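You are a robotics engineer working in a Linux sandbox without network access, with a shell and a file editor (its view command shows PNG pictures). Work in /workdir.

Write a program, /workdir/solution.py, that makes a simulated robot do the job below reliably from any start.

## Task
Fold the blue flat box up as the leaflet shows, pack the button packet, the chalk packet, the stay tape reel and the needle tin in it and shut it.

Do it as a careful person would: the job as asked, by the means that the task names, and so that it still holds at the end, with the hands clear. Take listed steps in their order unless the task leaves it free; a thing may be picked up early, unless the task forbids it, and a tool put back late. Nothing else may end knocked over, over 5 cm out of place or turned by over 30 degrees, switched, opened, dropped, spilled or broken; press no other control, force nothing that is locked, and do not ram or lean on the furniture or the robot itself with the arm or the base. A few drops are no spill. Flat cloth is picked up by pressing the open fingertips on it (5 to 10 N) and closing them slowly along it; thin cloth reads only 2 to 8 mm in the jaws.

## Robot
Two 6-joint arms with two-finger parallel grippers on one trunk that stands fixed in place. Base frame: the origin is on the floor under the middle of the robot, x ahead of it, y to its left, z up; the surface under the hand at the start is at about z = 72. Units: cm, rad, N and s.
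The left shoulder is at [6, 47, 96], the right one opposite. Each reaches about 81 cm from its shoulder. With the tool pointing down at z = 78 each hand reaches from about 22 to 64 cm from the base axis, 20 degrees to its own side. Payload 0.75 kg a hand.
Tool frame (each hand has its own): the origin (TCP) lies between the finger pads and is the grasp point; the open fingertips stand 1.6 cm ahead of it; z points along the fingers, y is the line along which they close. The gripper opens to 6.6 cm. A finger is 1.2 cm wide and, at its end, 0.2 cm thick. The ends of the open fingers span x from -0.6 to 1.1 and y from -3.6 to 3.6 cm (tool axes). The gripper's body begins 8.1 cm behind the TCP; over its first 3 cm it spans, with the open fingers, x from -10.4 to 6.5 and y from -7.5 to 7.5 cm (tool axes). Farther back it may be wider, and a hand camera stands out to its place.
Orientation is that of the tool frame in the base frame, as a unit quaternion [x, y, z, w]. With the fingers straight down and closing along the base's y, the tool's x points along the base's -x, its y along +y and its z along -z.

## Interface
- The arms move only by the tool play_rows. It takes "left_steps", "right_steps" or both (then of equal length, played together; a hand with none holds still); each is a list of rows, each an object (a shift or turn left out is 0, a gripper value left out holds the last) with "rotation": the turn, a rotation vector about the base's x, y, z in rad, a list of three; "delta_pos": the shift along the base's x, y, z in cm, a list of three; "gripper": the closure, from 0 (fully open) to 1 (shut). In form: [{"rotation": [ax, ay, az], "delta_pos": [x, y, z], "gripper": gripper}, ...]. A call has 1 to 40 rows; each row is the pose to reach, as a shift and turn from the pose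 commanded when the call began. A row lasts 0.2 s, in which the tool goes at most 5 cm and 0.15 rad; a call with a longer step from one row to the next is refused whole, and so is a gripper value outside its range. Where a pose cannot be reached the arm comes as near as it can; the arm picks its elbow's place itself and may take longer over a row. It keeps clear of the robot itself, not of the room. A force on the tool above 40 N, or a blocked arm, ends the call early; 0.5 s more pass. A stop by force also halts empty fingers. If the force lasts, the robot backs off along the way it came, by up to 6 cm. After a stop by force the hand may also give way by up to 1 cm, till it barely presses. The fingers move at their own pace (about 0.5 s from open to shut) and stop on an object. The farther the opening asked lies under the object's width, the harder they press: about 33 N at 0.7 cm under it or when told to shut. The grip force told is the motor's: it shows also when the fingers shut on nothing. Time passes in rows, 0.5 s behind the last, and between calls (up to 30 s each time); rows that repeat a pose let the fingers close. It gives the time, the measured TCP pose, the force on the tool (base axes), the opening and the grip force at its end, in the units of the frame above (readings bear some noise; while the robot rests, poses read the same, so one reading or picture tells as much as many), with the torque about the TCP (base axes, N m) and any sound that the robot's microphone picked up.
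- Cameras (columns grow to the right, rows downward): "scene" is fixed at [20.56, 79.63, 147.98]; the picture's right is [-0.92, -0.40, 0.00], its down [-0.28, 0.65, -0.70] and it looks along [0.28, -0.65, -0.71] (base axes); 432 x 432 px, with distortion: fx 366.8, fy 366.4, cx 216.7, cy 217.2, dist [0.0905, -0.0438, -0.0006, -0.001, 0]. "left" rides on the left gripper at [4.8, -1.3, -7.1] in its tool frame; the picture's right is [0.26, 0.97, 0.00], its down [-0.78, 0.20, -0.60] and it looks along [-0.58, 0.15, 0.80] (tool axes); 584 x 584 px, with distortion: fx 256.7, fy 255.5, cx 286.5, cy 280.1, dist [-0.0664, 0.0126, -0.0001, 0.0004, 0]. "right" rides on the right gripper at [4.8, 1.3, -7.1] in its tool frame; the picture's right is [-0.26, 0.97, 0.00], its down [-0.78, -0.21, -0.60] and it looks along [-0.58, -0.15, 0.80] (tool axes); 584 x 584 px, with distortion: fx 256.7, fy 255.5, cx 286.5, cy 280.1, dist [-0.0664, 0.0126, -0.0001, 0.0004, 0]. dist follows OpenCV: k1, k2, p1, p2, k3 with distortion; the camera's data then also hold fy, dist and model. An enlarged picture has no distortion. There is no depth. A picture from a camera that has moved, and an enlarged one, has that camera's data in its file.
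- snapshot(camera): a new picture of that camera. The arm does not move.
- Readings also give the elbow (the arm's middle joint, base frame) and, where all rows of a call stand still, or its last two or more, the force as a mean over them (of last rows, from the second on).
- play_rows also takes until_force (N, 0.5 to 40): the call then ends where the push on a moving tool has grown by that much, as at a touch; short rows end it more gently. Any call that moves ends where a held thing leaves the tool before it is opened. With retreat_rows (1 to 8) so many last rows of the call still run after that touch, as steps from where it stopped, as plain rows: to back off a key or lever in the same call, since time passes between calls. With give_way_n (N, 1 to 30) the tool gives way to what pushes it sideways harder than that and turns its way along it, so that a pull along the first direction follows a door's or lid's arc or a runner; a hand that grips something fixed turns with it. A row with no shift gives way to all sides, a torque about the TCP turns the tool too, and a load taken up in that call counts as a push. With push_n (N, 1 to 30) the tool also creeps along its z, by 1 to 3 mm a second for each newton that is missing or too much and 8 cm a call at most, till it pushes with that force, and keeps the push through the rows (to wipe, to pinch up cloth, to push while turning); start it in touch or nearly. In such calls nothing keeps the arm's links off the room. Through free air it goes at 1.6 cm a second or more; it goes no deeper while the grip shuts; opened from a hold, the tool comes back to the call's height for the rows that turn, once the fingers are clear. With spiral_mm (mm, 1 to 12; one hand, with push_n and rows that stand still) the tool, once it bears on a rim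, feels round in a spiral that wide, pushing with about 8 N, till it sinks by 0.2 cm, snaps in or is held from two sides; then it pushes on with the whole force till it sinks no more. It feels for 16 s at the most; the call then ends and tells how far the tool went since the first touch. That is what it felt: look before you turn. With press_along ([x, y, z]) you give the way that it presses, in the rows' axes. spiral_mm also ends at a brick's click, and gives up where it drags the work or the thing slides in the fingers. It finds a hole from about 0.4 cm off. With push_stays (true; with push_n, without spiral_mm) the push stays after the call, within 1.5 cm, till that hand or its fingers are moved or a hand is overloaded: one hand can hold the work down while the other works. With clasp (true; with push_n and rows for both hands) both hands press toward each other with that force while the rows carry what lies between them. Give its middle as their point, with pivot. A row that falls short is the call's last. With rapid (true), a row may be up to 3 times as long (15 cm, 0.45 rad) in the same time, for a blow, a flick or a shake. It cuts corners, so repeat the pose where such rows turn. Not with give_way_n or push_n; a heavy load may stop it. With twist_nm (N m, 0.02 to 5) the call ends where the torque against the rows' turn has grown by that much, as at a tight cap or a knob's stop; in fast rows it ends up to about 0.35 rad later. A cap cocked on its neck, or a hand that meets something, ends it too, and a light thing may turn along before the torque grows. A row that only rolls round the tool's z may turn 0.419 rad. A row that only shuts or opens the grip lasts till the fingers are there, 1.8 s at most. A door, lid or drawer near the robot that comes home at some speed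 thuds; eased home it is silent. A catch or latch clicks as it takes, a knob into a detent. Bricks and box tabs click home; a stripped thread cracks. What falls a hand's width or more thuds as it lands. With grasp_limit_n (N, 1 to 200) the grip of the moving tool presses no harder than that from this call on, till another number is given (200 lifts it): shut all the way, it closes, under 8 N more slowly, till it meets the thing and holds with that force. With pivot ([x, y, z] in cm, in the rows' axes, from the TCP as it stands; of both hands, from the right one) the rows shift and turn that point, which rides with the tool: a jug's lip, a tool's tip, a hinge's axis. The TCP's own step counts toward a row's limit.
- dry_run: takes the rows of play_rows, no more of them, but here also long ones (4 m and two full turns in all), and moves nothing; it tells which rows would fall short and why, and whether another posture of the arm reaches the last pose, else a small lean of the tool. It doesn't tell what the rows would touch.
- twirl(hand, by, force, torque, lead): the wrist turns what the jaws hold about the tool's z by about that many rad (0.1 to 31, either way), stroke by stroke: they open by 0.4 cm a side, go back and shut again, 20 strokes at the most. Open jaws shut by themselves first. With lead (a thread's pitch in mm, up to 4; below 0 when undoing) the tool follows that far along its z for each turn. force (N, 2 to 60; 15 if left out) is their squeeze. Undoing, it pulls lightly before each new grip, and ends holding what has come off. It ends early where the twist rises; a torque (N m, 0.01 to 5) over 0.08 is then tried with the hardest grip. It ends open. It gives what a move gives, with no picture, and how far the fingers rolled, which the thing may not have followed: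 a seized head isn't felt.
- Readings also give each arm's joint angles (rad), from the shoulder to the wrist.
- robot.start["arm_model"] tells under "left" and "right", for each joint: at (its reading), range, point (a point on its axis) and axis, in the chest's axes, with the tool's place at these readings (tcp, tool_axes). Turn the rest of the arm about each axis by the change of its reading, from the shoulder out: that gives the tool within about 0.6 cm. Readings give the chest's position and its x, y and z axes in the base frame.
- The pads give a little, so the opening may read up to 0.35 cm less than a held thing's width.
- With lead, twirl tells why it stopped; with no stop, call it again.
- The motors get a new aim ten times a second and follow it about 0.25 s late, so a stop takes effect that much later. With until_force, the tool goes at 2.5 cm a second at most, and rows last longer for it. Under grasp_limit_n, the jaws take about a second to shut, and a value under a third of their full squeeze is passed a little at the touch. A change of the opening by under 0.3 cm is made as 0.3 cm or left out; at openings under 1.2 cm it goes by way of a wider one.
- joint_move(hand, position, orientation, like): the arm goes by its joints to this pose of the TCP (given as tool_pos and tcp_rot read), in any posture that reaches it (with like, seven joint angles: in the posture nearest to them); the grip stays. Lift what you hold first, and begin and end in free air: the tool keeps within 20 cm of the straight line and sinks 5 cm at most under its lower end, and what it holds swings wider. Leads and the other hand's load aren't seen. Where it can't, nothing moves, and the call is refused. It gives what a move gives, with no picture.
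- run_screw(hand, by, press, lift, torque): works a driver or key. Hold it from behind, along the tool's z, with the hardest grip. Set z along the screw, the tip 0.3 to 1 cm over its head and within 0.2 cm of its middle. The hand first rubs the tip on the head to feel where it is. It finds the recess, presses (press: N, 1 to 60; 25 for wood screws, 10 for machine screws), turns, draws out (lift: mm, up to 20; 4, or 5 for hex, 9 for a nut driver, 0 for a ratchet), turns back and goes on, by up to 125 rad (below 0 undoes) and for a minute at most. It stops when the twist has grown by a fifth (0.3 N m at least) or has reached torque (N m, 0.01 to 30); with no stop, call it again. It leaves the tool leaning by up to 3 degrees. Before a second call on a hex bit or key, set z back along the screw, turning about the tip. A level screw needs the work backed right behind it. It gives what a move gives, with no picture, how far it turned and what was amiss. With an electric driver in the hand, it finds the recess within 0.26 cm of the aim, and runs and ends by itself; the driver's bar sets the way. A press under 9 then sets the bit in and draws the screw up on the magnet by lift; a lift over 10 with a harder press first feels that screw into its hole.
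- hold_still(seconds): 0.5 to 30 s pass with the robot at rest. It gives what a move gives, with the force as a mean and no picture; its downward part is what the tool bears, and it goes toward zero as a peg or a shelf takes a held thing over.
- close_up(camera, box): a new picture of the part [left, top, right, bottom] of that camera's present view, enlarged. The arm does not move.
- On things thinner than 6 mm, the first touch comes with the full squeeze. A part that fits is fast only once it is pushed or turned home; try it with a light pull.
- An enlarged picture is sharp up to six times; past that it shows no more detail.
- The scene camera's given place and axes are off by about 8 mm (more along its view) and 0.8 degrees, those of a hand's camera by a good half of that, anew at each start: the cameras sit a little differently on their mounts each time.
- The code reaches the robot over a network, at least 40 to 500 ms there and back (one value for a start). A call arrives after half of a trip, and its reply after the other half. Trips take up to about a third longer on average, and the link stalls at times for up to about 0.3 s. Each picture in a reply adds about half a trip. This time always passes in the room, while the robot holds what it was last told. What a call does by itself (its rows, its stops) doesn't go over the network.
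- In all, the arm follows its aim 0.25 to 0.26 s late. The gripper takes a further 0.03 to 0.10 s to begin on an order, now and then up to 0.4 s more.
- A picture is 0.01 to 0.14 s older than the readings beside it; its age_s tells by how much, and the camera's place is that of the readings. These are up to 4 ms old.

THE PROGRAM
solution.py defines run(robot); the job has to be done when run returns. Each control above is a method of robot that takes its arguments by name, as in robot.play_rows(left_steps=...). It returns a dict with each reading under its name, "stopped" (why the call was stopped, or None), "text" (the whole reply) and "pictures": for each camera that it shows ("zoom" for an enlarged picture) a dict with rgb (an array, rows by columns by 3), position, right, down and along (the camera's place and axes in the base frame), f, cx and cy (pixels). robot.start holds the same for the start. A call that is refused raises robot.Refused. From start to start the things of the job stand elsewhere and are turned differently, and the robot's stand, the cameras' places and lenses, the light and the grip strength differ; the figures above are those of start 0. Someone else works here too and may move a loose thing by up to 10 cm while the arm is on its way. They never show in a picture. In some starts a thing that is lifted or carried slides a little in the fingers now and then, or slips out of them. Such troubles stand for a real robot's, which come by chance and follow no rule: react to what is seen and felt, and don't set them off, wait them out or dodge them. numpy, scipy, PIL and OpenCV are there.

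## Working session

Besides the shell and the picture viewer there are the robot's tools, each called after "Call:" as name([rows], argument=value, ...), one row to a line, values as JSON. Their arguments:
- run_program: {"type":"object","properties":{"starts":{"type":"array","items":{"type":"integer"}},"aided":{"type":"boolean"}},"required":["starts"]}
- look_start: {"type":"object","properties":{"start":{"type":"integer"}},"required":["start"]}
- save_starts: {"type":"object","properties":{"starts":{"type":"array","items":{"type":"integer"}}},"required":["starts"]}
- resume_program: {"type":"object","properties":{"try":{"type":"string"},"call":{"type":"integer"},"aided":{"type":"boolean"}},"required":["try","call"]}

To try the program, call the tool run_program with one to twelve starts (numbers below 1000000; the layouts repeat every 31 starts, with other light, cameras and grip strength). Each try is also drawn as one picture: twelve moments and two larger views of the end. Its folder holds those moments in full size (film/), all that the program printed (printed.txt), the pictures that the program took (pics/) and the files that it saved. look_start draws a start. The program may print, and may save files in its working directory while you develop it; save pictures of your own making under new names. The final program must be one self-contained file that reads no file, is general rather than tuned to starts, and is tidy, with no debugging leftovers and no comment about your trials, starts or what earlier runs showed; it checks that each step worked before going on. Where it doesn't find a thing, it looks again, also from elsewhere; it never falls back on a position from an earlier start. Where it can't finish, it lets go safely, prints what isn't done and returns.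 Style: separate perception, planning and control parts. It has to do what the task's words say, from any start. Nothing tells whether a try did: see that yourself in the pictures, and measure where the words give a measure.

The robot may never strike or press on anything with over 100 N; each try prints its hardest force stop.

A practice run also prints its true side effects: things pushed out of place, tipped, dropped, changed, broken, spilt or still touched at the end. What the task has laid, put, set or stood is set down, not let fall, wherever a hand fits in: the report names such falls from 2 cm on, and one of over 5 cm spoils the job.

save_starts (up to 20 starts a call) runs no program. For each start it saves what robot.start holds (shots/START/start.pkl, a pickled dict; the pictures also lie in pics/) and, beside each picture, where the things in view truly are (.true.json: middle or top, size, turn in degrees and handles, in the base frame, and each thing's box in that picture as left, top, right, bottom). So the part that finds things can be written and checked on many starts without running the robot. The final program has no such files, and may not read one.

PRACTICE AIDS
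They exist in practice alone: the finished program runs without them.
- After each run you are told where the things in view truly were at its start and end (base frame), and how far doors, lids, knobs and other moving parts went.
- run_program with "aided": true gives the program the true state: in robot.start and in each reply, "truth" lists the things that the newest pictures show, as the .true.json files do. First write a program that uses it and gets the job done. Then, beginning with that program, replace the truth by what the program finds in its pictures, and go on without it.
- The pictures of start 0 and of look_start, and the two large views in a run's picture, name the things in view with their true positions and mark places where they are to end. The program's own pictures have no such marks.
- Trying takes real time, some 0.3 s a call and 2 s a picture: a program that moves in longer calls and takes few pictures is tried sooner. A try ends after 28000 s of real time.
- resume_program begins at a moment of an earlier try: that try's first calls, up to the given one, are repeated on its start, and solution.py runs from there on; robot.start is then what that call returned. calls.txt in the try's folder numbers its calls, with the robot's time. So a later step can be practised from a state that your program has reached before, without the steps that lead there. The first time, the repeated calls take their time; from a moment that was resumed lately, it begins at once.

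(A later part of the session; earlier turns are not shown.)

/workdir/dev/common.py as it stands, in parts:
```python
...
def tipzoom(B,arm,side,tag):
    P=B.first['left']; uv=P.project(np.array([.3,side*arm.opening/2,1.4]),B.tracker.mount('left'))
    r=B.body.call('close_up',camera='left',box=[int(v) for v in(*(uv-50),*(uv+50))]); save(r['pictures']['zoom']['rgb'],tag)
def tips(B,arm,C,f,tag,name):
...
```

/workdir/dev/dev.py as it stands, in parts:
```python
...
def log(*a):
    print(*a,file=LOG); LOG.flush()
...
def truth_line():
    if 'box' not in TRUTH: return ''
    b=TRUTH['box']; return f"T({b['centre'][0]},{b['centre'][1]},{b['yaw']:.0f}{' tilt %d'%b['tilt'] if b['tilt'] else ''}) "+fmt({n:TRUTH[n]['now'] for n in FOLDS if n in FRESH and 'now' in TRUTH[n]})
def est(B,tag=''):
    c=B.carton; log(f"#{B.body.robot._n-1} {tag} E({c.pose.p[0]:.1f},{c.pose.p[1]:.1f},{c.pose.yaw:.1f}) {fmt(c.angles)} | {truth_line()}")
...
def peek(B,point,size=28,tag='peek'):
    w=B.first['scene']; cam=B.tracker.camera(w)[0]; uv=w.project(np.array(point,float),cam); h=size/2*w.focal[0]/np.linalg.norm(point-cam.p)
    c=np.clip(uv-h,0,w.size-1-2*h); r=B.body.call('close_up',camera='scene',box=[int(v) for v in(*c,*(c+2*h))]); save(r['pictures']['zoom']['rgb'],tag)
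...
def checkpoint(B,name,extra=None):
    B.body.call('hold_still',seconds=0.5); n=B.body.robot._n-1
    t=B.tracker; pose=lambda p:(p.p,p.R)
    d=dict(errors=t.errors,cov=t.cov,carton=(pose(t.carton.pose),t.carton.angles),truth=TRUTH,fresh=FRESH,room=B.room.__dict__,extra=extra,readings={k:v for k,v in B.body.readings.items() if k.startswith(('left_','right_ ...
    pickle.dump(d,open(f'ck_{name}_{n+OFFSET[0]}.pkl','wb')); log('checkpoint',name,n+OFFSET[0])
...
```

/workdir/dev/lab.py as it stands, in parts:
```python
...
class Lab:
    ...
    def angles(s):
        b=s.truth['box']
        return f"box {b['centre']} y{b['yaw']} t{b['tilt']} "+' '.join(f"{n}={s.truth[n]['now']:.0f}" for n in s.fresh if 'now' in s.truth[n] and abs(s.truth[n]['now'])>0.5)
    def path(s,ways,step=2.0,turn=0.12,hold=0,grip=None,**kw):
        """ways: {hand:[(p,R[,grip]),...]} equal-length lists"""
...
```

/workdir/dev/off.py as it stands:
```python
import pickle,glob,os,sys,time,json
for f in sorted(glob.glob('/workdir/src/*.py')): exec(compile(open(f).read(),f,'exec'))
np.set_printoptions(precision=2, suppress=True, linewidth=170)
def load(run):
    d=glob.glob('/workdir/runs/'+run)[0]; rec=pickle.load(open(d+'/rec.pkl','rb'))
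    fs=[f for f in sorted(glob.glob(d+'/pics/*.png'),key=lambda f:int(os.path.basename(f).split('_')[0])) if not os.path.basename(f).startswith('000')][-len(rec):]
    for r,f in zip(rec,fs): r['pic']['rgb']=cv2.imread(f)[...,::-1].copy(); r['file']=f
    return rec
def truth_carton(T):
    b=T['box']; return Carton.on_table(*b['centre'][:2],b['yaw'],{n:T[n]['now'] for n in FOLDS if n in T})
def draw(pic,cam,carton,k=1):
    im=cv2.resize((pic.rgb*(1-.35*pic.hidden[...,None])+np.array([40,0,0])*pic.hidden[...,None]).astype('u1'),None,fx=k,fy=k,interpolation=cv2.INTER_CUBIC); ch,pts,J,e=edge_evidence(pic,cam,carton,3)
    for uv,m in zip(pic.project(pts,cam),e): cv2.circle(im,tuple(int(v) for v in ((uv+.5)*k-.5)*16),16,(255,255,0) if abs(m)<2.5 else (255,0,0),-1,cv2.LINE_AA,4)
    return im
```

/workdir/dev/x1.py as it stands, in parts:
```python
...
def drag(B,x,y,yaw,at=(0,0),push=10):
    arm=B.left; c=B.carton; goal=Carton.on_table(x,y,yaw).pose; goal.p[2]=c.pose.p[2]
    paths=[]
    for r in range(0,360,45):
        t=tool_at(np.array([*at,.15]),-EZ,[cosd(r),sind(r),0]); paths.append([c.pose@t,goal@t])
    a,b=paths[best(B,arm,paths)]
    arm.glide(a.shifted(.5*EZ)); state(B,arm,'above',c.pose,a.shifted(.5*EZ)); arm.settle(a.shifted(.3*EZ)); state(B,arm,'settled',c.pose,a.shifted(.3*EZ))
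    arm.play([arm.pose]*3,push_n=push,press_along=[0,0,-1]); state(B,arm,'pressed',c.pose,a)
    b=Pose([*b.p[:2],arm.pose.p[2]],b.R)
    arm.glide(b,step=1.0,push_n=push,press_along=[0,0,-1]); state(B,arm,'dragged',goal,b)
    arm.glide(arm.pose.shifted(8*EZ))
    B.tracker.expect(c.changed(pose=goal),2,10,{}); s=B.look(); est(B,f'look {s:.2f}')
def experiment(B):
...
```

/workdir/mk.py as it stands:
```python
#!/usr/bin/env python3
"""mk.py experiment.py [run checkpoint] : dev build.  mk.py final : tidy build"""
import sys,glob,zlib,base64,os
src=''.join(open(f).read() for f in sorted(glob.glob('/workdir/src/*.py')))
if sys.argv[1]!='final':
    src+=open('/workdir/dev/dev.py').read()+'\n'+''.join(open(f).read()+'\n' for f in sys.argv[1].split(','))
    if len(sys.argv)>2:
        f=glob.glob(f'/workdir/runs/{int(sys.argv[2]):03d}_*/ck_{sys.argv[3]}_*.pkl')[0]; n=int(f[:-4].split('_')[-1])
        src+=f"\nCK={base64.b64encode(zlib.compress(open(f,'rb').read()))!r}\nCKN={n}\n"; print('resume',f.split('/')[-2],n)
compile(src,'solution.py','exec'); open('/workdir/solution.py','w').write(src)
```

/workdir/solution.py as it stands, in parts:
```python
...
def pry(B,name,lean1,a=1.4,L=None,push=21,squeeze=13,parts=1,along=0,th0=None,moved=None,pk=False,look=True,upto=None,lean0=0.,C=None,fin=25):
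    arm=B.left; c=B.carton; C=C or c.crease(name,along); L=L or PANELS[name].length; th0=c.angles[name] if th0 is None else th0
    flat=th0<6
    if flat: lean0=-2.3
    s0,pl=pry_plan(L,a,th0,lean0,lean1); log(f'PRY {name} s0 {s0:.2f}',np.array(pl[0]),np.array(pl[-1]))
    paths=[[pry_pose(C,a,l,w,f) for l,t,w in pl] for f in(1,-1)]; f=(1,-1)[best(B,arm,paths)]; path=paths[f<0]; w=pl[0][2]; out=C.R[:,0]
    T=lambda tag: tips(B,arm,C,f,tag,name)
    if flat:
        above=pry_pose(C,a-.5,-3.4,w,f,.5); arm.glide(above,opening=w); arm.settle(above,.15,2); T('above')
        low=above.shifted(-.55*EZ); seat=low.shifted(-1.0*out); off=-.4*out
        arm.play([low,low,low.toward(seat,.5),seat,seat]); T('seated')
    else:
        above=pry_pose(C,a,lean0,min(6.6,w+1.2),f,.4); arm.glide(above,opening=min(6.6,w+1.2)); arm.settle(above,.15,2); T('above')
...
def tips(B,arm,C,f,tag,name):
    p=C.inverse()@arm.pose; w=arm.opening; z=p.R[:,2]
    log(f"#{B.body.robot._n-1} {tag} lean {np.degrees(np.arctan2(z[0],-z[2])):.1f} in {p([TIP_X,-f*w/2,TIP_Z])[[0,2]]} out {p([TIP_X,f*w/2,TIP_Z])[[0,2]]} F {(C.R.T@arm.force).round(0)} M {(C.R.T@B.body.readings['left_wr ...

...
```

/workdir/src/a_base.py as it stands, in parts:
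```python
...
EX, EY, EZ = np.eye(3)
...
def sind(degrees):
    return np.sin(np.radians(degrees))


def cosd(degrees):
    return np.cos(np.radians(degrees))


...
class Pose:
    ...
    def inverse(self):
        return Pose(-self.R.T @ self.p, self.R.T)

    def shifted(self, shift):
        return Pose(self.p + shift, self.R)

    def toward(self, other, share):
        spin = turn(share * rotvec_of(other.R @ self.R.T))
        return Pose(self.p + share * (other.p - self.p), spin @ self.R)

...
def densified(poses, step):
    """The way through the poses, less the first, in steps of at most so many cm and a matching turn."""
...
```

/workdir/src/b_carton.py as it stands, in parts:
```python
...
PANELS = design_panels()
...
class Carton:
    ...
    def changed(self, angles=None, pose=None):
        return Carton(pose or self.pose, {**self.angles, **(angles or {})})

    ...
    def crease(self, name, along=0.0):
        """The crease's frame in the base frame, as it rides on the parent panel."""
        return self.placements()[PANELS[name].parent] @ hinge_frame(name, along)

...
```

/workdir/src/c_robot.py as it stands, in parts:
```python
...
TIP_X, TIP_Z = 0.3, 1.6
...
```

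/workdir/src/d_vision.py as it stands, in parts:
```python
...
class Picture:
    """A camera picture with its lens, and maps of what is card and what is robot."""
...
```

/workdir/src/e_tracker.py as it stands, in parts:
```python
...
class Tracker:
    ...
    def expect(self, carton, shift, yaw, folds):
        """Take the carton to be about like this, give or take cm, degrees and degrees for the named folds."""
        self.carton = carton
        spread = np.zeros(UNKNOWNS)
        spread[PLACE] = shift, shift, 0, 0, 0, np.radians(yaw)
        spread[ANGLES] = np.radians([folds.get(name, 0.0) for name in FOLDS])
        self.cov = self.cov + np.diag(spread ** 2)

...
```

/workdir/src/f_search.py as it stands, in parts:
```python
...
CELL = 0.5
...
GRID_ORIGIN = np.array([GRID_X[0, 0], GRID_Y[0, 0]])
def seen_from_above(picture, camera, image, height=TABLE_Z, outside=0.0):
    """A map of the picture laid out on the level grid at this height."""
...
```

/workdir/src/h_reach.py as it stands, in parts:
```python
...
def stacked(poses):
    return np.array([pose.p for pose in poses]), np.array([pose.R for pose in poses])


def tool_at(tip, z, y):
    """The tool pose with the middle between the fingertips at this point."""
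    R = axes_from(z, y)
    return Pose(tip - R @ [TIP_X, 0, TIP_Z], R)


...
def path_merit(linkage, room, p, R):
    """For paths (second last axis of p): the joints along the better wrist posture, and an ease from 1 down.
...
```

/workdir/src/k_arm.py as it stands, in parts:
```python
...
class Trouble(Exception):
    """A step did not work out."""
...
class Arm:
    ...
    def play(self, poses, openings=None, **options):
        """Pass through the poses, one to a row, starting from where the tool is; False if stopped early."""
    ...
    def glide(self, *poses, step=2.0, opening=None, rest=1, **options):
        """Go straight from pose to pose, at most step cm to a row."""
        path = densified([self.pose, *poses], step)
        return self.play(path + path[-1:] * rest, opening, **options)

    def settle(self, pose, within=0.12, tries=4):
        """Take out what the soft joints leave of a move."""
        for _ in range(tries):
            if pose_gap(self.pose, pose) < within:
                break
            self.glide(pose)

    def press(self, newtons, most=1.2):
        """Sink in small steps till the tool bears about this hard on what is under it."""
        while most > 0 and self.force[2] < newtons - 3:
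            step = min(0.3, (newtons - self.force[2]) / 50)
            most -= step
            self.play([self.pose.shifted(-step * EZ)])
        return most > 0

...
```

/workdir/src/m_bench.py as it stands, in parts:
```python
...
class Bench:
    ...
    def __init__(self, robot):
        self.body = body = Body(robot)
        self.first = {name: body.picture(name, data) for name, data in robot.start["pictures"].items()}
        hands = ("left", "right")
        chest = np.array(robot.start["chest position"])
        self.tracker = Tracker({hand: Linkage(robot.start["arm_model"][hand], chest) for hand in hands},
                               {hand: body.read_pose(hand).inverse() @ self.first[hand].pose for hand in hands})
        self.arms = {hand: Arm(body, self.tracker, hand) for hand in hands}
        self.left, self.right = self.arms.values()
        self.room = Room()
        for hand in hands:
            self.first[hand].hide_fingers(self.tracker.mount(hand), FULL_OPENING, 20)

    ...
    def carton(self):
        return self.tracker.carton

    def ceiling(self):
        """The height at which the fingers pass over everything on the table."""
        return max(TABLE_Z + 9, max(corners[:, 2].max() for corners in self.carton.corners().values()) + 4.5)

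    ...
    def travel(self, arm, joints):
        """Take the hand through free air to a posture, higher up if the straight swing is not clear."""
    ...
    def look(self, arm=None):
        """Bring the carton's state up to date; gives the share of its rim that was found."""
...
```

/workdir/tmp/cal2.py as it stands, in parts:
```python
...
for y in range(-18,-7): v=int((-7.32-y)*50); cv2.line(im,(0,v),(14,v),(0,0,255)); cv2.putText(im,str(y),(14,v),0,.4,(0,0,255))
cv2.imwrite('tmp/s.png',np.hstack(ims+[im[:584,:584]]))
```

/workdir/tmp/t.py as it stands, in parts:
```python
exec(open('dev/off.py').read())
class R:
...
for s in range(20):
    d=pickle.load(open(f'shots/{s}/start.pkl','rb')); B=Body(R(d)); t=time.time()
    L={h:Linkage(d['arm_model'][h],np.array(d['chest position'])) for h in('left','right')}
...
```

```bash
cd /workdir && ls runs && ls tmp | head -50 && cat runs/017*/log.txt && cat runs/016*/log.txt
```

```text
002_start0
003_start0
004_start0
005_start12
006_start1
007_start1
008_start1
009_start1
010_start1
011_start1
012_start17
012_start2
012_start9
013_start19
014_start19
015_start19
016_start19
017_start19
cal.pkl
cal1.py
cal2.py
d11.png
d3.png
geo.py
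grid.py
leaf.png
leaf1.png
maps.py
s.png
scenes.png
t.py
PRY left side s0 0.09 [-2.3  -0.03  6.1 ] [55.   72.97  5.2 ]
  ease [0.68, 0.7] [0.27 0.18 2.3  0.05 0.65 0.57] [ 0.65  0.86  1.64 -0.46  1.52  1.24]
#4 above lean -3.0 in [-0.72  0.46] out [5.37 0.14] F [-0. -0. -2.] M 0.06 w 6.1 g 0 now 0.1 box [38.2, 27.9]
#5 seated lean -3.2 in [-1.39  0.24] out [ 4.72 -0.09] F [3. 3. 2.] M 0.03 w 6.12 g 0 now 0.1 box [38.2, 27.9]
#7 pressed lean -2.6 in [-1.4   0.18] out [ 4.69 -0.1 ] F [ 8.  7. 23.] M 0.63 w 6.1 g 0 now 0.1 box [38.2, 27.9]
#8 closed lean -2.7 in [-1.47  0.19] out [ 4.58 -0.1 ] F [ 7.  8. 23.] M 0.58 w 6.06 g 13 now 0.1 box [38.3, 27.8]
#9 th 20 w 6.0 lean 11.8 in [-1.47  0.22] out [4.36 1.43] F [ 5.  6. 19.] M 0.68 w 5.96 g 11 now 19.3 box [38.3, 27.8]
#10 th 38 w 5.8 lean 26.3 in [-1.13  0.27] out [3.1  2.36] F [2. 2. 8.] M 0.20 w 4.72 g 0 now 4.9 box [38.3, 27.8]
#11 th 56 w 5.5 lean 40.8 in [-0.9   0.34] out [2.41 3.2 ] F [3. 1. 4.] M 0.11 w 4.38 g 0 now 4.9 box [38.2, 27.9]
#12 th 73 w 5.2 lean 55.2 in [-1.03  0.44] out [1.3  3.79] F [5. 1. 2.] M 0.07 w 4.08 g 0 now 4.9 box [38.2, 27.9]
#14 opened lean 55.7 in [-1.27  0.51] out [2.45 5.96] F [-3. -2. -3.] M 0.10 w 6.6 g 0 now 4.9 box [38.3, 27.7]
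#17 look 0.90 E(38.6,27.6,-70.4) LS=5 | T(38.3,27.7,-70) LS=5
checkpoint ls1 48
end #18 clock 66.0 real 34
  ease [1.0] [ 0.3   0.19  2.27 -0.    0.68  0.65] [ 0.39  0.45  2.19 -0.22  0.63  0.92]
-- -2.7 20 6
#4 above lean -2.7 in [-1.44  0.33] out [5.15 0.02] F [-2. -3. -4.] M -0.01 w 6.6 g 0 now 0.1 box [38.2, 27.9]
#7 pressed lean -3.2 in [-1.61  0.29] out [ 4.98 -0.08] F [ 2.  1. 21.] M -0.84 w 6.6 g 0 now 0.1 box [38.2, 27.9]
#8 closed lean -3.0 in [-0.66  0.18] out [ 4.99 -0.12] F [ 4.  3. 23.] M -0.74 w 5.66 g 5 now 0.1 box [38.2, 28.0]
#10  lean -1.8 in [-0.65  0.19] out [4.79 0.02] F [ 5.  6. 18.] M 0.54 w 5.44 g 6 now 1.4 box [38.2, 27.9]
#11  lean -0.3 in [-0.66  0.18] out [4.78 0.15] F [ 5.  5. 16.] M 0.51 w 5.44 g 6 now 3.0 box [38.2, 27.9]
#13  lean 1.1 in [-0.7   0.19] out [4.74 0.3 ] F [ 5.  5. 16.] M 0.51 w 5.44 g 6 now 4.8 box [38.2, 27.9]
#14  lean 6.0 in [-0.68  0.21] out [4.71 0.78] F [ 5.  4. 16.] M 0.53 w 5.42 g 6 now 10.6 box [38.2, 27.9]
#15  lean 11.4 in [-0.57  0.25] out [4.12 1.19] F [ 1.  2. 11.] M 0.22 w 4.78 g 0 now 0.0 box [38.2, 28.0]
#17  lean 16.1 in [-0.58  0.24] out [4.02 1.57] F [ 1.  2. 11.] M 0.24 w 4.78 g 0 now 0.0 box [38.2, 28.0]
#22 look 0.91 E(38.3,28.1,-70.5)  | T(38.1,28.1,-70) 
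  ease [1.0] [ 0.29  0.19  2.27 -0.    0.68  0.63] [ 0.39  0.45  2.19 -0.22  0.63  0.92]
-- -2.7 22 12
#25 above lean -2.8 in [-1.48  0.47] out [5.12 0.14] F [-2. -2.  0.] M -0.04 w 6.6 g 0 now 0.0 box [38.1, 28.1]
#28 pressed lean -3.1 in [-1.51  0.25] out [ 5.08 -0.11] F [ 1.  2. 19.] M -0.71 w 6.6 g 0 now 0.0 box [38.1, 28.1]
#29 closed lean -3.1 in [-0.41  0.2 ] out [ 4.86 -0.08] F [ 4.  3. 19.] M 0.09 w 5.28 g 8 now -0.0 box [38.1, 28.3]
#31  lean -1.8 in [-0.42  0.19] out [4.86 0.03] F [ 4.  4. 19.] M 0.54 w 5.28 g 9 now 1.3 box [38.1, 28.3]
#32  lean -0.4 in [-0.42  0.18] out [4.86 0.15] F [ 5.  4. 22.] M 0.69 w 5.28 g 9 now 3.0 box [38.1, 28.3]
#34  lean 1.0 in [-0.42  0.2 ] out [4.86 0.3 ] F [ 6.  5. 19.] M 0.63 w 5.28 g 8 now 4.7 box [38.1, 28.3]
#35  lean 6.0 in [-0.41  0.21] out [4.8  0.76] F [ 4.  5. 18.] M 0.60 w 5.24 g 8 now 10.4 box [38.1, 28.3]
#36  lean 11.5 in [-0.42  0.22] out [4.69 1.26] F [ 4.  4. 17.] M 0.65 w 5.22 g 7 now 16.5 box [38.1, 28.3]
#38  lean 16.1 in [-0.41  0.22] out [4.56 1.66] F [ 3.  3. 17.] M 0.55 w 5.18 g 7 now 21.6 box [38.1, 28.3]
#43 look 0.99 E(38.4,28.1,-70.6) LS=4 | T(38.2,28.1,-71) LS=4
end #43 clock 88.8 real 57
```

View /workdir/start0/pics/000_scene.png

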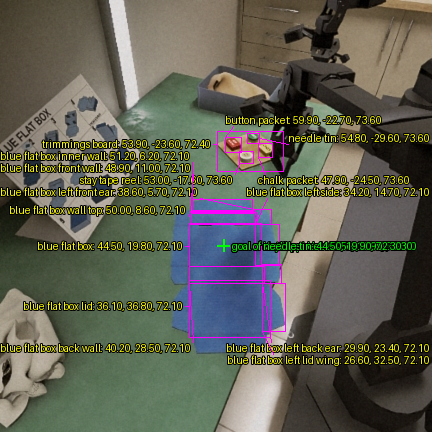

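```bash
cd /workdir && python3 -c "
import json
d=json.load(open('shots/3/pics/000_scene.true.json'))
d=d if isinstance(d,list) else d.get('things',d)
for t in d: print({k:v for k,v in t.items() if k not in('box',)})
" | cut -c1-420
```

```text
{'name': 'blue flat box', 'centre': [40.1, 34.4, 72.1], 'size': [18.3, 14.8, 0.3], 'yaw': 31.0, 'tilt': 0, 'foot_top_z': [72.0, 72.3]}
{'name': 'button packet', 'centre': [39.2, -2.7, 73.6], 'size': [5.2, 3.8, 1.7], 'yaw': -127.0, 'tilt': 0, 'foot_top_z': [72.8, 74.5]}
{'name': 'blue flat box inside', 'top': [40.0, 34.6, 72.3], 'size': [15.6, 11.1], 'yaw': 31.0}
{'name': 'chalk packet', 'centre': [40.8, -14.7, 73.6], 'size': [4.8, 4.2, 1.7], 'yaw': -127.0, 'tilt': 0, 'foot_top_z': [72.8, 74.5]}
{'name': 'stay tape reel', 'centre': [34.0, -9.5, 73.6], 'size': [4.4, 4.4, 1.7], 'yaw': -127.0, 'tilt': 0, 'foot_top_z': [72.8, 74.5]}
{'name': 'needle tin', 'centre': [46.0, -7.9, 73.6], 'size': [4.1, 4.1, 1.7], 'yaw': -127.0, 'tilt': 0, 'foot_top_z': [72.8, 74.5]}
{'name': 'trimmings board', 'centre': [40.0, -8.7, 72.4], 'size': [17.0, 17.0, 0.8], 'yaw': -127.0, 'tilt': 0, 'foot_top_z': [72.0, 72.8]}
{'name': 'blue flat box left front ear', 'centre': [35.5, 19.9, 72.1], 'handles': [[37.5, 18.5, 72.1]], 'moves': 'turns', 'axis': [-0.85, -0.52, 0.0], 'pivot': [33.9, 22.4, 72.1], 'now': -0.0, 'shut_open': [90.0, 0.0]}
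{'name': 'blue flat box left side', 'centre': [30.3, 28.4, 72.1], 'moves': 'turns', 'axis': [-0.52, 0.85, 0.0], 'pivot': [32.3, 29.7, 72.1], 'now': 0.0, 'shut_open': [90.0, 0.0]}
{'name': 'blue flat box front wall', 'centre': [45.2, 26.1, 72.1], 'moves': 'turns', 'axis': [-0.85, -0.52, 0.0], 'pivot': [43.9, 28.1, 72.1], 'now': -0.0, 'shut_open': [90.0, 0.0]}
{'name': 'blue flat box wall top', 'centre': [46.6, 23.8, 72.1], 'moves': 'turns', 'axis': [-0.85, -0.52, 0.0], 'pivot': [46.4, 24.1, 72.1], 'now': -0.0, 'shut_open': [90.0, 0.0]}
{'name': 'blue flat box inner wall', 'centre': [48.0, 21.6, 72.1], 'handles': [[48.8, 20.3, 72.1]], 'moves': 'turns', 'axis': [-0.85, -0.52, 0.0], 'pivot': [46.8, 23.5, 72.1], 'now': 0.0, 'shut_open': [90.0, 0.0]}
{'name': 'blue flat box left back ear', 'centre': [25.2, 36.7, 72.1], 'handles': [[25.0, 38.9, 72.1]], 'moves': 'turns', 'axis': [0.85, 0.52, 0.0], 'pivot': [26.5, 34.4, 72.1], 'now': 0.0, 'shut_open': [90.0, 0.0]}
{'name': 'blue flat box back wall', 'centre': [35.0, 42.8, 72.1], 'moves': 'turns', 'axis': [0.85, 0.52, 0.0], 'pivot': [36.2, 40.8, 72.1], 'now': -0.0, 'shut_open': [90.0, 0.0]}
{'name': 'blue flat box right front ear', 'centre': [55.1, 31.9, 72.1], 'handles': [[55.9, 29.8, 72.1]], 'moves': 'turns', 'axis': [-0.85, -0.52, 0.0], 'pivot': [53.6, 34.5, 72.1], 'now': -0.0, 'shut_open': [90.0, 0.0]}
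{'name': 'blue flat box right side', 'centre': [49.9, 40.5, 72.1], 'moves': 'turns', 'axis': [0.52, -0.85, 0.0], 'pivot': [47.9, 39.2, 72.1], 'now': 0.0, 'shut_open': [90.0, 0.0]}
```

View /workdir/tmp/leaf.png

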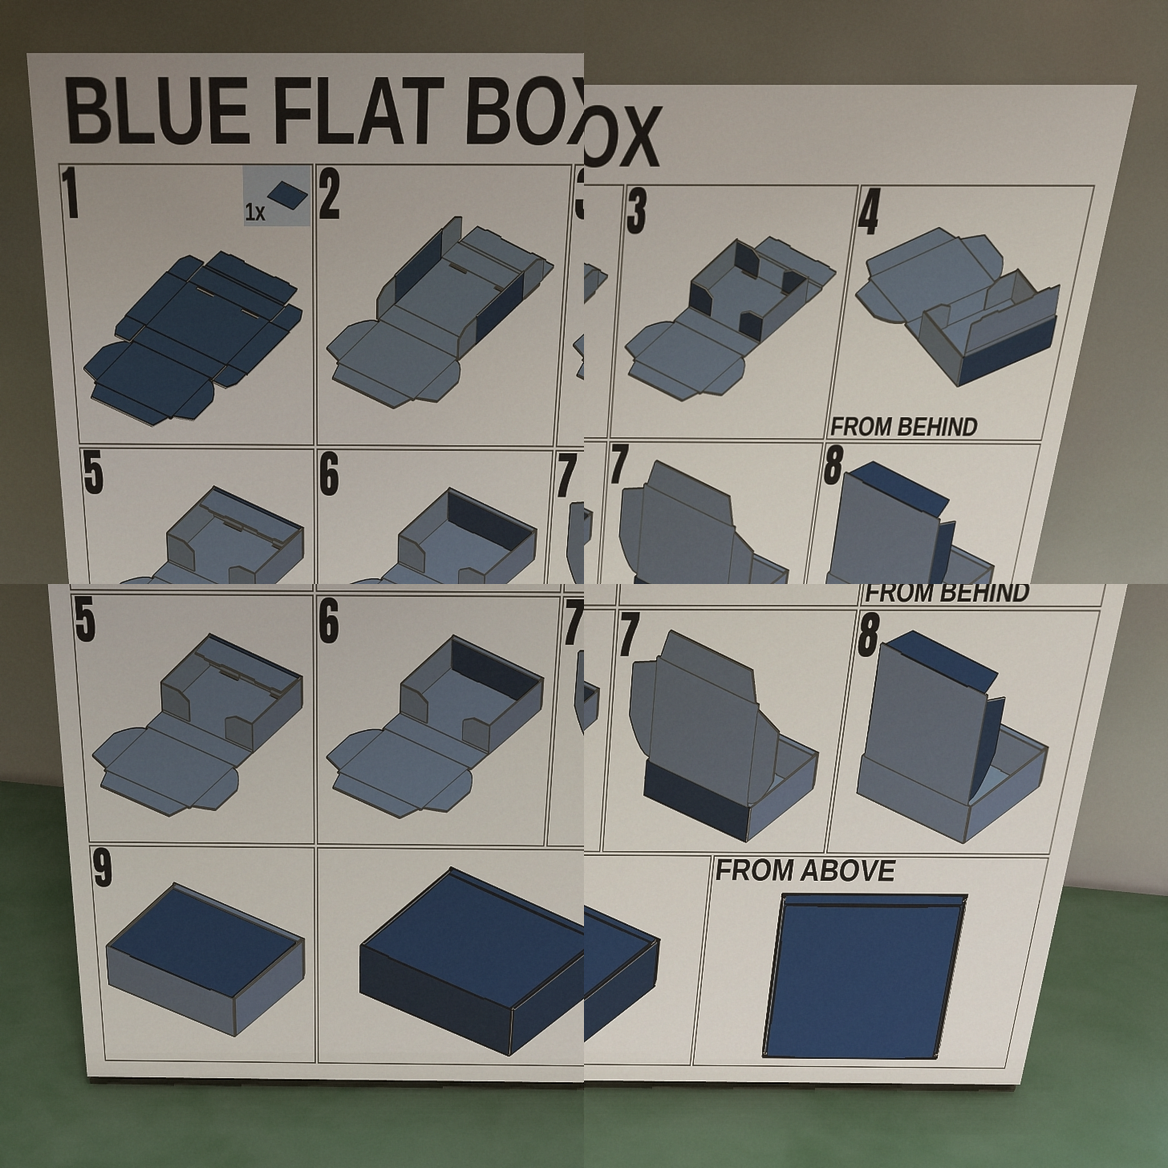

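```bash
cd /workdir && cat > tmp/lay.py <<'E'
exec(open('dev/off.py').read())
ims=[]
for s in range(20):
    st=pickle.load(open(f'shots/{s}/start.pkl','rb'))
    T={}
    for cam in('scene','left','right'):
        d=json.load(open(f'shots/{s}/pics/000_{cam}.true.json')); d=d if isinstance(d,list) else d['things']
        for t in d: T[t['name']]=t
    b=T['blue flat box']; bd=T.get('trimmings board',{})
    others=[(n,t['centre'][:2]) for n,t in T.items() if 'blue' not in n and n not in('button packet','chalk packet','stay tape reel','needle tin','trimmings board')]
    print(s,b['centre'][:2],b['yaw'],bd.get('centre',[0,0])[:2],bd.get('yaw'),others,np.round(st['chest position'],1))
    P=Picture('scene',st['pictures']['scene'])
    im=np.stack([seen_from_above(P,P.pose,np.float32(P.rgb[...,k])) for k in range(3)],-1)
    im=np.uint8(np.clip(im*1.4,0,255)).copy()
    for sy in(47,-47):
        for r in(60,72): cv2.circle(im,tuple(np.int32((np.array([6,sy])-GRID_ORIGIN)/CELL)),int(r/CELL),(255,255,0),1)
    im=im[30:-20,20:-30]; im=im.transpose(1,0,2)[::-1,::-1].copy(); cv2.putText(im,str(s),(3,15),0,.5,(255,255,255)); ims.append(im)
cv2.imwrite('tmp/s.png',np.vstack([np.hstack(ims[i:i+5]) for i in range(0,20,5)])[...,::-1])
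E
python3 tmp/lay.py
```

```text
0 [44.5, 19.8] 26.0 [53.9, -23.6] 144.0 [] [-0.  0. 96.]
1 [29.0, 11.5] -90.0 [0, 0] None [] [-0.  0. 96.]
2 [41.7, 26.8] -20.0 [37.1, -12.1] -166.0 [] [-0.  0. 96.]
3 [40.1, 34.4] 31.0 [40.0, -8.7] -127.0 [] [-0.  0. 96.]
4 [34.9, 21.0] 29.0 [32.2, -10.4] -75.0 [] [-0. -0. 96.]
5 [42.1, 18.7] -25.0 [40.1, -23.7] -119.0 [] [ 0.  0. 96.]
6 [49.8, 35.4] 25.0 [44.6, -0.4] -64.0 [] [ 0.  0. 96.]
7 [35.7, 26.9] -66.0 [35.6, -16.4] -164.0 [] [-0. -0. 96.]
8 [31.6, 27.9] -14.0 [39.8, 0.6] 98.0 [] [-0.  0. 96.]
9 [50.0, 28.4] 4.0 [45.4, -5.5] 4.0 [] [ 0.  0. 96.]
10 [35.7, 34.3] -107.0 [36.9, 2.3] 104.0 [] [-0. -0. 96.]
11 [39.1, 25.9] 14.0 [0, 0] None [] [ 0.  0. 96.]
12 [27.1, 32.9] -71.0 [30.3, 3.6] -101.0 [] [ 0. -0. 96.]
13 [32.7, 22.6] -115.0 [36.6, -11.8] 154.0 [] [-0.  0. 96.]
14 [28.9, 27.0] -19.0 [35.2, -4.3] -177.0 [] [-0. -0. 96.]
15 [39.3, 12.4] -16.0 [37.4, -20.1] 172.0 [] [ 0. -0. 96.]
16 [37.5, 11.4] -20.0 [36.1, -21.6] 87.0 [] [-0. -0. 96.]
17 [41.4, 20.6] -23.0 [45.1, -11.4] -93.0 [('work basket', [59.5, -38.0]), ('beige shorts', [61.6, -37.3])] [-0. -0. 96.]
18 [51.3, 21.5] 12.0 [53.4, -10.5] 149.0 [] [-0. -0. 96.]
19 [36.4, 19.9] -59.0 [0, 0] None [] [-0. -0. 96.]
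```

View /workdir/tmp/s.png

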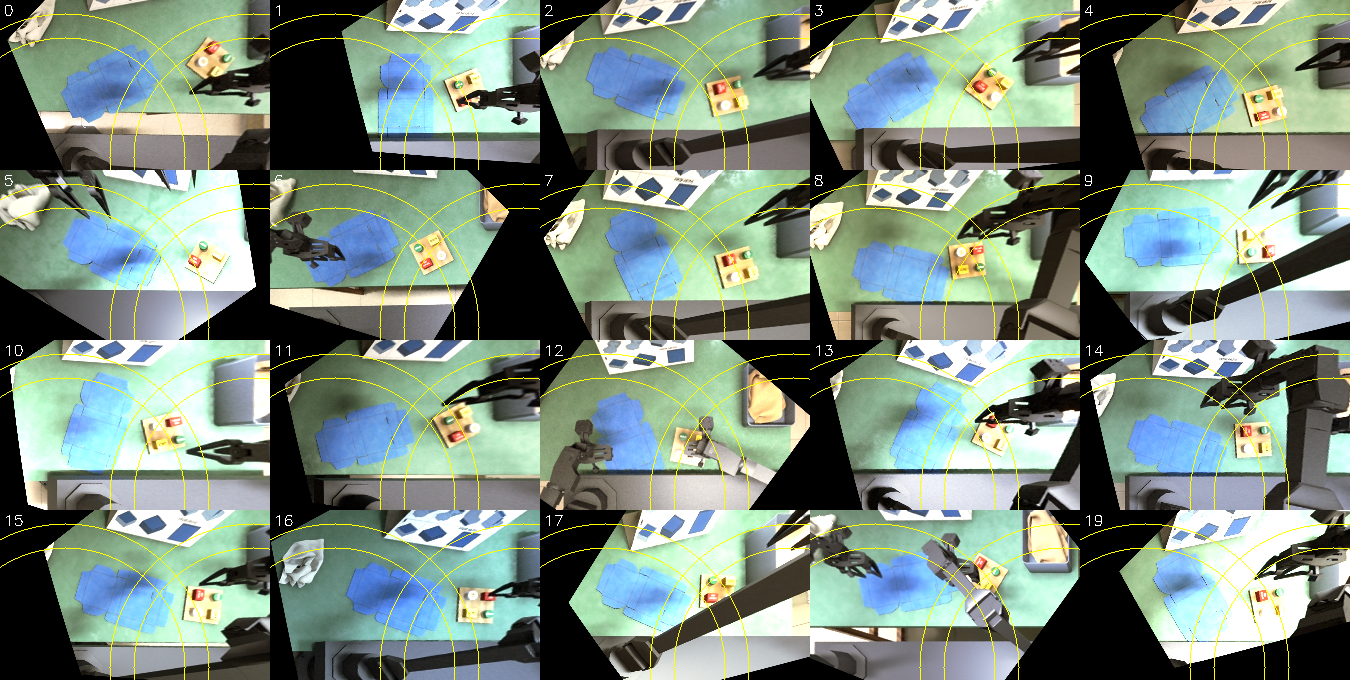

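```bash
cd /workdir && cat > dev/common.py <<'E'
def approach(B,arm,path,back=6.0):
    hover=path[0].shifted(-back*path[0].R[:,2]); top=hover.shifted(EZ*max(0,B.ceiling()-hover.p[2]))
    full=densified([top,top,hover,*path],2.0); q,ease=path_merit(arm.linkage,B.room,*stacked(full)); return hover,q,ease
def best(B,arm,paths,back=6.0):
    o=[approach(B,arm,p,back) for p in paths]; i=int(np.argmax([e-0.02*np.abs(q[0]-arm.joints).sum() for h,q,e in o])); log('  ease',[round(float(e),2) for h,q,e in o],o[i][1][0],o[i][1][-1]); 
    if o[i][2]<-.3: raise Trouble('no path')
    B.travel(arm,o[i][1][0]); arm.hover=o[i][0]; return i
def dirs(t): return np.array([cosd(t),0,sind(t)]),np.array([-sind(t),0,cosd(t)])
def pry_pose(C,a,lean,w,flip,lift=0.0):
    e,up=dirs(lean)
    return C@tool_at(np.array([-a,0,.15+lift])+e*w/2,-up,flip*e)
def pry_plan(L,a,th0,lean0,lean1):
    def ws(th,lean):
        E=L*np.array([cosd(th),sind(th)])-[-a,.15]
        return E@[cosd(lean),sind(lean)]+.15*sind(th-lean),E@[-sind(lean),cosd(lean)]
    s0=ws(th0,lean0)[1]; out=[]
    for lean in np.linspace(lean0,lean1,int(abs(lean1-lean0)/4)+2):
        ths=np.arange(th0,min(lean+90,181),.25); th=ths[np.argmin([abs(ws(t,lean)[1]-s0) for t in ths])]; out.append((lean,th,ws(th,lean)[0]))
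    return s0,out
def leave(B,arm,back=5):
    p=arm.pose.shifted(-back*arm.pose.R[:,2]); arm.glide(p,p.shifted(EZ*max(.5,B.ceiling()+1-p.p[2])))
def relook(B,moved,shift=1,yaw=4,spread=15,pose=None):
    B.tracker.expect(B.carton.changed(moved,pose),shift,yaw,{n:spread for n in moved}); s=B.look(); est(B,f'look {s:.2f}')
def rest_of(peak): return float(np.interp(peak,[0,16,21,50,92,112,133,143,159,180],[0,0,5,22,45,57,68,76,90,108]))
def pry(B,name,lean1,a=.3,L=None,push=21,squeeze=14,parts=1,along=0,th0=None,moved=None,pk=False,look=True,lean0=-2.3,C=None):
    arm=B.left; c=B.carton; C=C or c.crease(name,along); L=L or PANELS[name].length; th0=c.angles[name] if th0 is None else th0
    s0,pl=pry_plan(L,a,th0,lean0,lean1); log(f'PRY {name} s0 {s0:.2f}',np.array(pl[0]),np.array(pl[-1]))
    paths=[[pry_pose(C,a,l,w,f) for l,t,w in pl] for f in(1,-1)]; f=(1,-1)[best(B,arm,paths)]; path=paths[f<0]; w=pl[0][2]; out=C.R[:,0]
    T=lambda tag: tips(B,arm,C,f,tag,name)
    above=pry_pose(C,a-.6,lean0-1.1,w,f,.5); arm.glide(above,opening=w); arm.settle(above,.15,2)
    low=above.shifted(-.55*EZ); seat=low.shifted(-.9*out)
    arm.play([low,low,low.toward(seat,.5),seat,seat]); T('seated')
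    off=arm.pose.p-path[0].p; off[2]=0; path=[p.shifted(off) for p in path]
    arm.play([path[0].shifted(-.3*EZ)]*2); arm.press(push)
    arm.play([arm.pose]*5,arm.opening-1.2,grasp_limit_n=squeeze); T('closed')
    da=arm.opening-w; off=arm.pose.p-path[0].p; path=[p.shifted(off) for p in path]
    for idx in np.array_split(np.arange(1,len(pl)),parts):
        arm.play([path[i] for i in idx],[max(pl[i][2]+da-.6,0) for i in idx]); T(f'th {pl[idx[-1]][1]:.0f} w {pl[idx[-1]][2]+da:.1f}')
        if B.body.readings['left_grip_force']<2: break
    peak=pl[idx[-1]][1]
    if pk: peek(B,C.p+3*EZ,24)
    e=f*arm.pose.R[:,1]; wn=arm.opening; wo=min(6.6,wn+1.6)
    p=arm.pose.shifted(.7*EZ); p2=p.shifted(e*(wo-wn)/2)
    arm.play([p.toward(p2,k) for k in(0,.5,1,1)],wo,grasp_limit_n=200); leave(B,arm)
    if look: relook(B,moved or {name:max(th0,rest_of(peak))})
def tips(B,arm,C,f,tag,name):
    p=C.inverse()@arm.pose; w=arm.opening; z=p.R[:,2]
    log(f"#{B.body.robot._n-1} {tag} lean {np.degrees(np.arctan2(z[0],-z[2])):.1f} in {p([TIP_X,-f*w/2,TIP_Z])[[0,2]]} out {p([TIP_X,f*w/2,TIP_Z])[[0,2]]} F {(C.R.T@arm.force).round(0)} M {(C.R.T@B.body.readings['left_wrist_torque'])[1]:.2f} w {w} g {B.body.readings['left_grip_force']:.0f} | {truth_line()}")
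def pinch_pose(C,L,th,tool,depth,f,off=0.,lift=0.):
    d,n=dirs(tool); return C@tool_at(L*dirs(th)[0]-depth*d+off*n+lift*EZ,-d,-f*n)
def pinch_fold(B,name,peak,depth=1.7,lift=.3,along=0,low=45,parts=3,L=None,th0=None,C=None,look=True,moved=None,pk=False,then=None,end=None):
    arm=B.left; c=B.carton; C=C or c.crease(name,along); L=L or PANELS[name].length; th0=c.angles[name] if th0 is None else th0; t1=max(th0,low)
    w=1.6+depth*np.tan(np.radians(t1-th0))+.4; off=w/2-.8; rest=end or max(rest_of(peak),th0); log(f'PINCH {name} {th0:.0f} w {w:.1f}')
    ths=np.linspace(t1,peak,int((peak-t1)/6)+2)
    paths=[[pinch_pose(C,L,th0,t1,depth,f,off)]+[pinch_pose(C,L,t,t,depth,f,0,lift) for t in ths] for f in(1,-1)]; f=(1,-1)[best(B,arm,paths)]; path=paths[f<0]
    T=lambda tag: tips(B,arm,C,f,tag,name)
    pre=path[0].shifted(-(depth+.8)*path[0].R[:,2]); arm.glide(arm.hover,pre,opening=w); arm.settle(pre,.15,2); arm.glide(path[0],step=1); T('in')
    up=pinch_pose(C,L,t1,t1,depth,f,w/2-.15,lift)
    arm.play([path[0].toward(up,k) for k in(.33,.66,1)]+[up.toward(path[1],k) for k in(.33,.66,1,1,1)],[w]*3+[w*.66,w*.33,0,0,0],grasp_limit_n=200); T('shut')
    for idx in np.array_split(np.arange(2,len(path)),parts): arm.play([path[i] for i in idx]+[path[idx[-1]]]); T(f'th {ths[idx[-1]-1]:.0f}')
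    if pk: peek(B,C.p+3*EZ,30)
    back=max(rest,low); arm.play([pinch_pose(C,L,t,t,depth,f,0,lift*k) for t,k in zip(np.linspace(peak,back,int((peak-back)/6)+2)[1:],np.linspace(1,.3,int((peak-back)/6)+1))]); T('back')
    pose=then() if then else None
    arm.play([arm.pose]*3,2.2); leave(B,arm,4)
    if look: relook(B,moved or {name:rest},pose=pose)
E
cat > dev/x.py <<'E'
DRAW=True
def experiment(B):
    pry(B,'left side',42,parts=4)
    if B.carton.angles['left side']<15: pry(B,'left side',42,parts=3,a=.6)
    checkpoint(B,'ls1')
    if B.carton.angles['left side']<15: return
    pinch_fold(B,'left side',136,pk=True)
    checkpoint(B,'ls2')
E
./mk.py dev/common.py,dev/x.py 13 dragged
```

```text
resume 013_start19 30
```

Call:
resume_program(try="013_start19", call=30, aided=true)

```text
start 19: the program ran to its end; ended at 108 s after 43 calls; force stops 0; side effects: none; picture: runs/018_start19/film.png
truly, at the start (base frame, cm): blue flat box middle [36.4, 19.9, 72.1], turned -59.0 degrees; button packet middle [41.5, -10.7, 73.6], turned -169.0 degrees; blue flat box inside top [36.5, 20.0, 72.3], turned -59.0 degrees; chalk packet middle [34.7, -20.9, 73.6], turned -169.0 degrees; stay tape reel middle [33.0, -12.4, 73.6], turned -169.0 degrees; needle tin middle [43.2, -19.2, 73.6], turned -169.0 degrees; blue flat box right side middle [42.2, 10.0, 72.1], turned to 0.0 degrees (shut 90.0, open 0.0); blue flat box front wall middle [28.0, 14.9, 72.1], turned to -0.0 degrees (shut 90.0, open 0.0); blue flat box back wall middle [44.8, 24.9, 72.1], turned to -0.0 degrees (shut 90.0, open 0.0); blue flat box right back ear middle [50.6, 15.0, 72.1], turned to 0.0 degrees (shut 90.0, open 0.0); blue flat box right front ear middle [33.6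, 4.9, 72.1], turned to -0.0 degrees (shut 90.0, open 0.0); blue flat box wall top middle [25.6, 13.5, 72.1], turned to -0.0 degrees (shut 90.0, open 0.0); blue flat box left side middle [30.5, 29.8, 72.1], turned to 0.0 degrees (shut 90.0, open 0.0); blue flat box inner wall middle [23.4, 12.2, 72.1], turned to 0.0 degrees (shut 90.0, open 0.0); blue flat box left back ear middle [38.9, 34.7, 72.1], turned to 0.0 degrees (shut 90.0, open 0.0); blue flat box left front ear middle [21.9, 24.7, 72.1], turned to -0.0 degrees (shut 90.0, open 0.0)
truly, at the end (base frame, cm): blue flat box middle [37.8, 26.6, 72.2], turned -71.0 degrees; button packet middle [41.5, -10.7, 73.6], turned -169.0 degrees; blue flat box inside top [37.9, 26.7, 72.3], turned -71.0 degrees; chalk packet middle [34.7, -20.9, 73.6], turned -169.0 degrees; stay tape reel middle [33.0, -12.4, 73.6], turned -169.0 degrees; needle tin middle [43.2, -19.2, 73.6], turned -169.0 degrees; blue flat box left side middle [34.6, 36.1, 74.4], turned to 69.5 degrees (shut 90.0, open 0.0); blue flat box left front ear middle [25.1, 32.9, 74.3], turned to -1.3 degrees (shut 90.0, open 0.0); blue flat box left back ear middle [43.8, 39.2, 74.3], turned to -1.3 degrees (shut 90.0, open 0.0); blue flat box front wall middle [28.5, 23.5, 72.2], turned to 0.1 degrees (shut 90.0, open 0.0); blue flat box back wall middle [47.0, 29.7, 72.2], turned to 0.0 degrees (shut 90.0, open 0.0); blue flat box wall top middle [26.0, 22.6, 72.2], turned to 0.0 degrees (shut 90.0, open 0.0); blue flat box inner wall middle [23.5, 21.8, 72.2], turned to 0.0 degrees (shut 90.0, open 0.0); blue flat box left lid wing middle [52.8, 42.7, 72.2], turned to 0.1 degrees (shut 90.0, open 0.0); blue flat box lid middle [55.8, 32.7, 72.2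], turned to 0.1 degrees (shut 90.0, open 0.0); blue flat box right side middle [41.4, 15.7, 72.2], turned to 1.0 degrees (shut 90.0, open 0.0)
truly, parts that move: blue flat box right side turns from 90 (shut) to 0 (open) degrees: 0 at the start, 0 to 1.2 on the way, 1 at the end; blue flat box front wall turns from 90 (shut) to 0 (open) degrees: -0 at the start, -0 to 0.3 on the way, 0.1 at the end; blue flat box back wall turns from 90 (shut) to 0 (open) degrees: -0 at the start, -0 to -0 on the way, 0 at the end; blue flat box right back ear turns from 90 (shut) to 0 (open) degrees: 0 at the start, 0 to 0 on the way, 0 at the end; blue flat box right front ear turns from 90 (shut) to 0 (open) degrees: -0 at the start, -0 to -0 on the way, 0 at the end; blue flat box wall top turns from 90 (shut) to 0 (open) degrees: -0 at the start, -0 to -0 on the way, 0 at the end; blue flat box left side turns from 90 (shut) to 0 (open) degrees: 0 at the start, 0 to 136.2 on the way, 69.5 at the end; blue flat box inner wall turns from 90 (shut) to 0 (open) degrees: 0 at the start, 0 to 0 on the way, 0 at the end
```

```bash
cd /workdir && ./sheet.py v_ -s 400 -c 4
```

```text
PRY left side s0 0.05 [-2.3  -0.03  5.01] [42.   46.47  4.82]
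  ease [0.99, 0.91] [0.25 0.17 2.31 0.06 0.64 0.55] [ 0.59  0.71  1.84 -0.43  1.25  1.21]
#5 seated lean -3.1 in [-0.06  0.25] out [ 4.94 -0.02] F [3. 2. 1.] M 0.01 w 5.0 g 0 | T(38.2,27.9,-70) 
#8 closed lean -2.4 in [-0.06  0.17] out [ 4.64 -0.03] F [ 5.  7. 22.] M 0.24 w 4.7 g 14 | T(38.3,27.8,-71) 
#9 th 12 w 4.7 lean 8.7 in [-0.05  0.22] out [4.58 0.93] F [ 6.  6. 20.] M 0.61 w 4.68 g 13 | T(38.3,27.8,-71) LS=11
#10 th 23 w 4.6 lean 20.1 in [0.23 0.23] out [3.97 1.6 ] F [ 4.  4. 14.] M 0.26 w 3.98 g 0 | T(38.3,27.8,-70) LS=2
#14 look 0.91 E(38.7,27.5,-70.4) LS=4 | T(38.5,27.5,-70) LS=3
PRY left side s0 0.40 [-2.3   4.18  5.29] [42.   53.18  4.99]
  ease [0.99, 0.94] [0.26 0.18 2.29 0.05 0.65 0.56] [ 0.59  0.72  1.81 -0.43  1.27  1.21]
#18 seated lean -2.9 in [0.08 0.19] out [ 5.28 -0.07] F [ 7.  4. 14.] M 0.33 w 5.2 g 0 | T(38.5,27.4,-70) LS=3
#20 closed lean -2.9 in [-0.07  0.16] out [ 4.45 -0.07] F [ 7.  6. 23.] M 0.40 w 4.52 g 14 | T(38.5,27.3,-71) LS=3
#21 th 21 w 4.5 lean 12.3 in [-0.04  0.19] out [4.32 1.14] F [ 4.  3. 19.] M 0.52 w 4.46 g 12 | T(38.6,27.3,-71) LS=18
#22 th 37 w 4.3 lean 28.1 in [0.15 0.41] out [3.84 2.37] F [ 5.  2. 16.] M 0.42 w 4.18 g 9 | T(38.6,27.3,-71) LS=34
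#23 th 53 w 4.2 lean 42.1 in [0.04 0.49] out [3.13 3.28] F [ 4.  4. 15.] M 0.34 w 4.16 g 13 | T(38.6,27.3,-71) LS=48
#27 look 0.81 E(38.8,27.2,-70.7) LS=20 | T(38.5,27.2,-71) LS=20
checkpoint ls1 58
PINCH left side 20 w 2.8
  ease [0.76, -1.49] [-0.41  0.28  2.5   1.16  0.87 -1.09] [ 0.66  0.81  1.62 -0.41  1.44  1.21]
#32 in lean -45.1 in [2.   2.01] out [3.93 0.09] F [ 8.  6. 15.] M -0.25 w 2.72 g 0 | T(38.5,27.2,-71) LS=20
#33 shut lean -45.3 in [1.33 2.42] out [1.49 2.25] F [-2.  2.  6.] M 0.21 w 0.24 g 23 | T(38.4,25.8,-69) LS=41
#34 th 79 lean -10.5 in [0.83 3.2 ] out [1.25 3.12] F [3. 2. 5.] M 0.28 w 0.42 g 23 | T(38.3,26.5,-69) LS=66
#35 th 108 lean 17.0 in [-1.19  3.34] out [-1.   3.4] F [-0.  1.  7.] M 0.27 w 0.2 g 22 | T(37.9,26.7,-71) LS=105
#36 th 136 lean 46.7 in [-2.14  2.33] out [-2.    2.48] F [ 0.  2. 10.] M 0.07 w 0.2 g 23 | T(37.4,27.2,-72) LS=136
#38 back lean -19.9 in [0.81 3.07] out [1. 3.] F [ 3.  2. 16.] M 0.07 w 0.2 g 23 | T(37.7,26.6,-72) LS=70
#42 look 0.80 E(38.0,26.6,-71.6) LS=70 | T(37.8,26.6,-71) LS=70
checkpoint ls2 73
end #43 clock 107.5 real 108

/workdir/runs/018_start19 4
```

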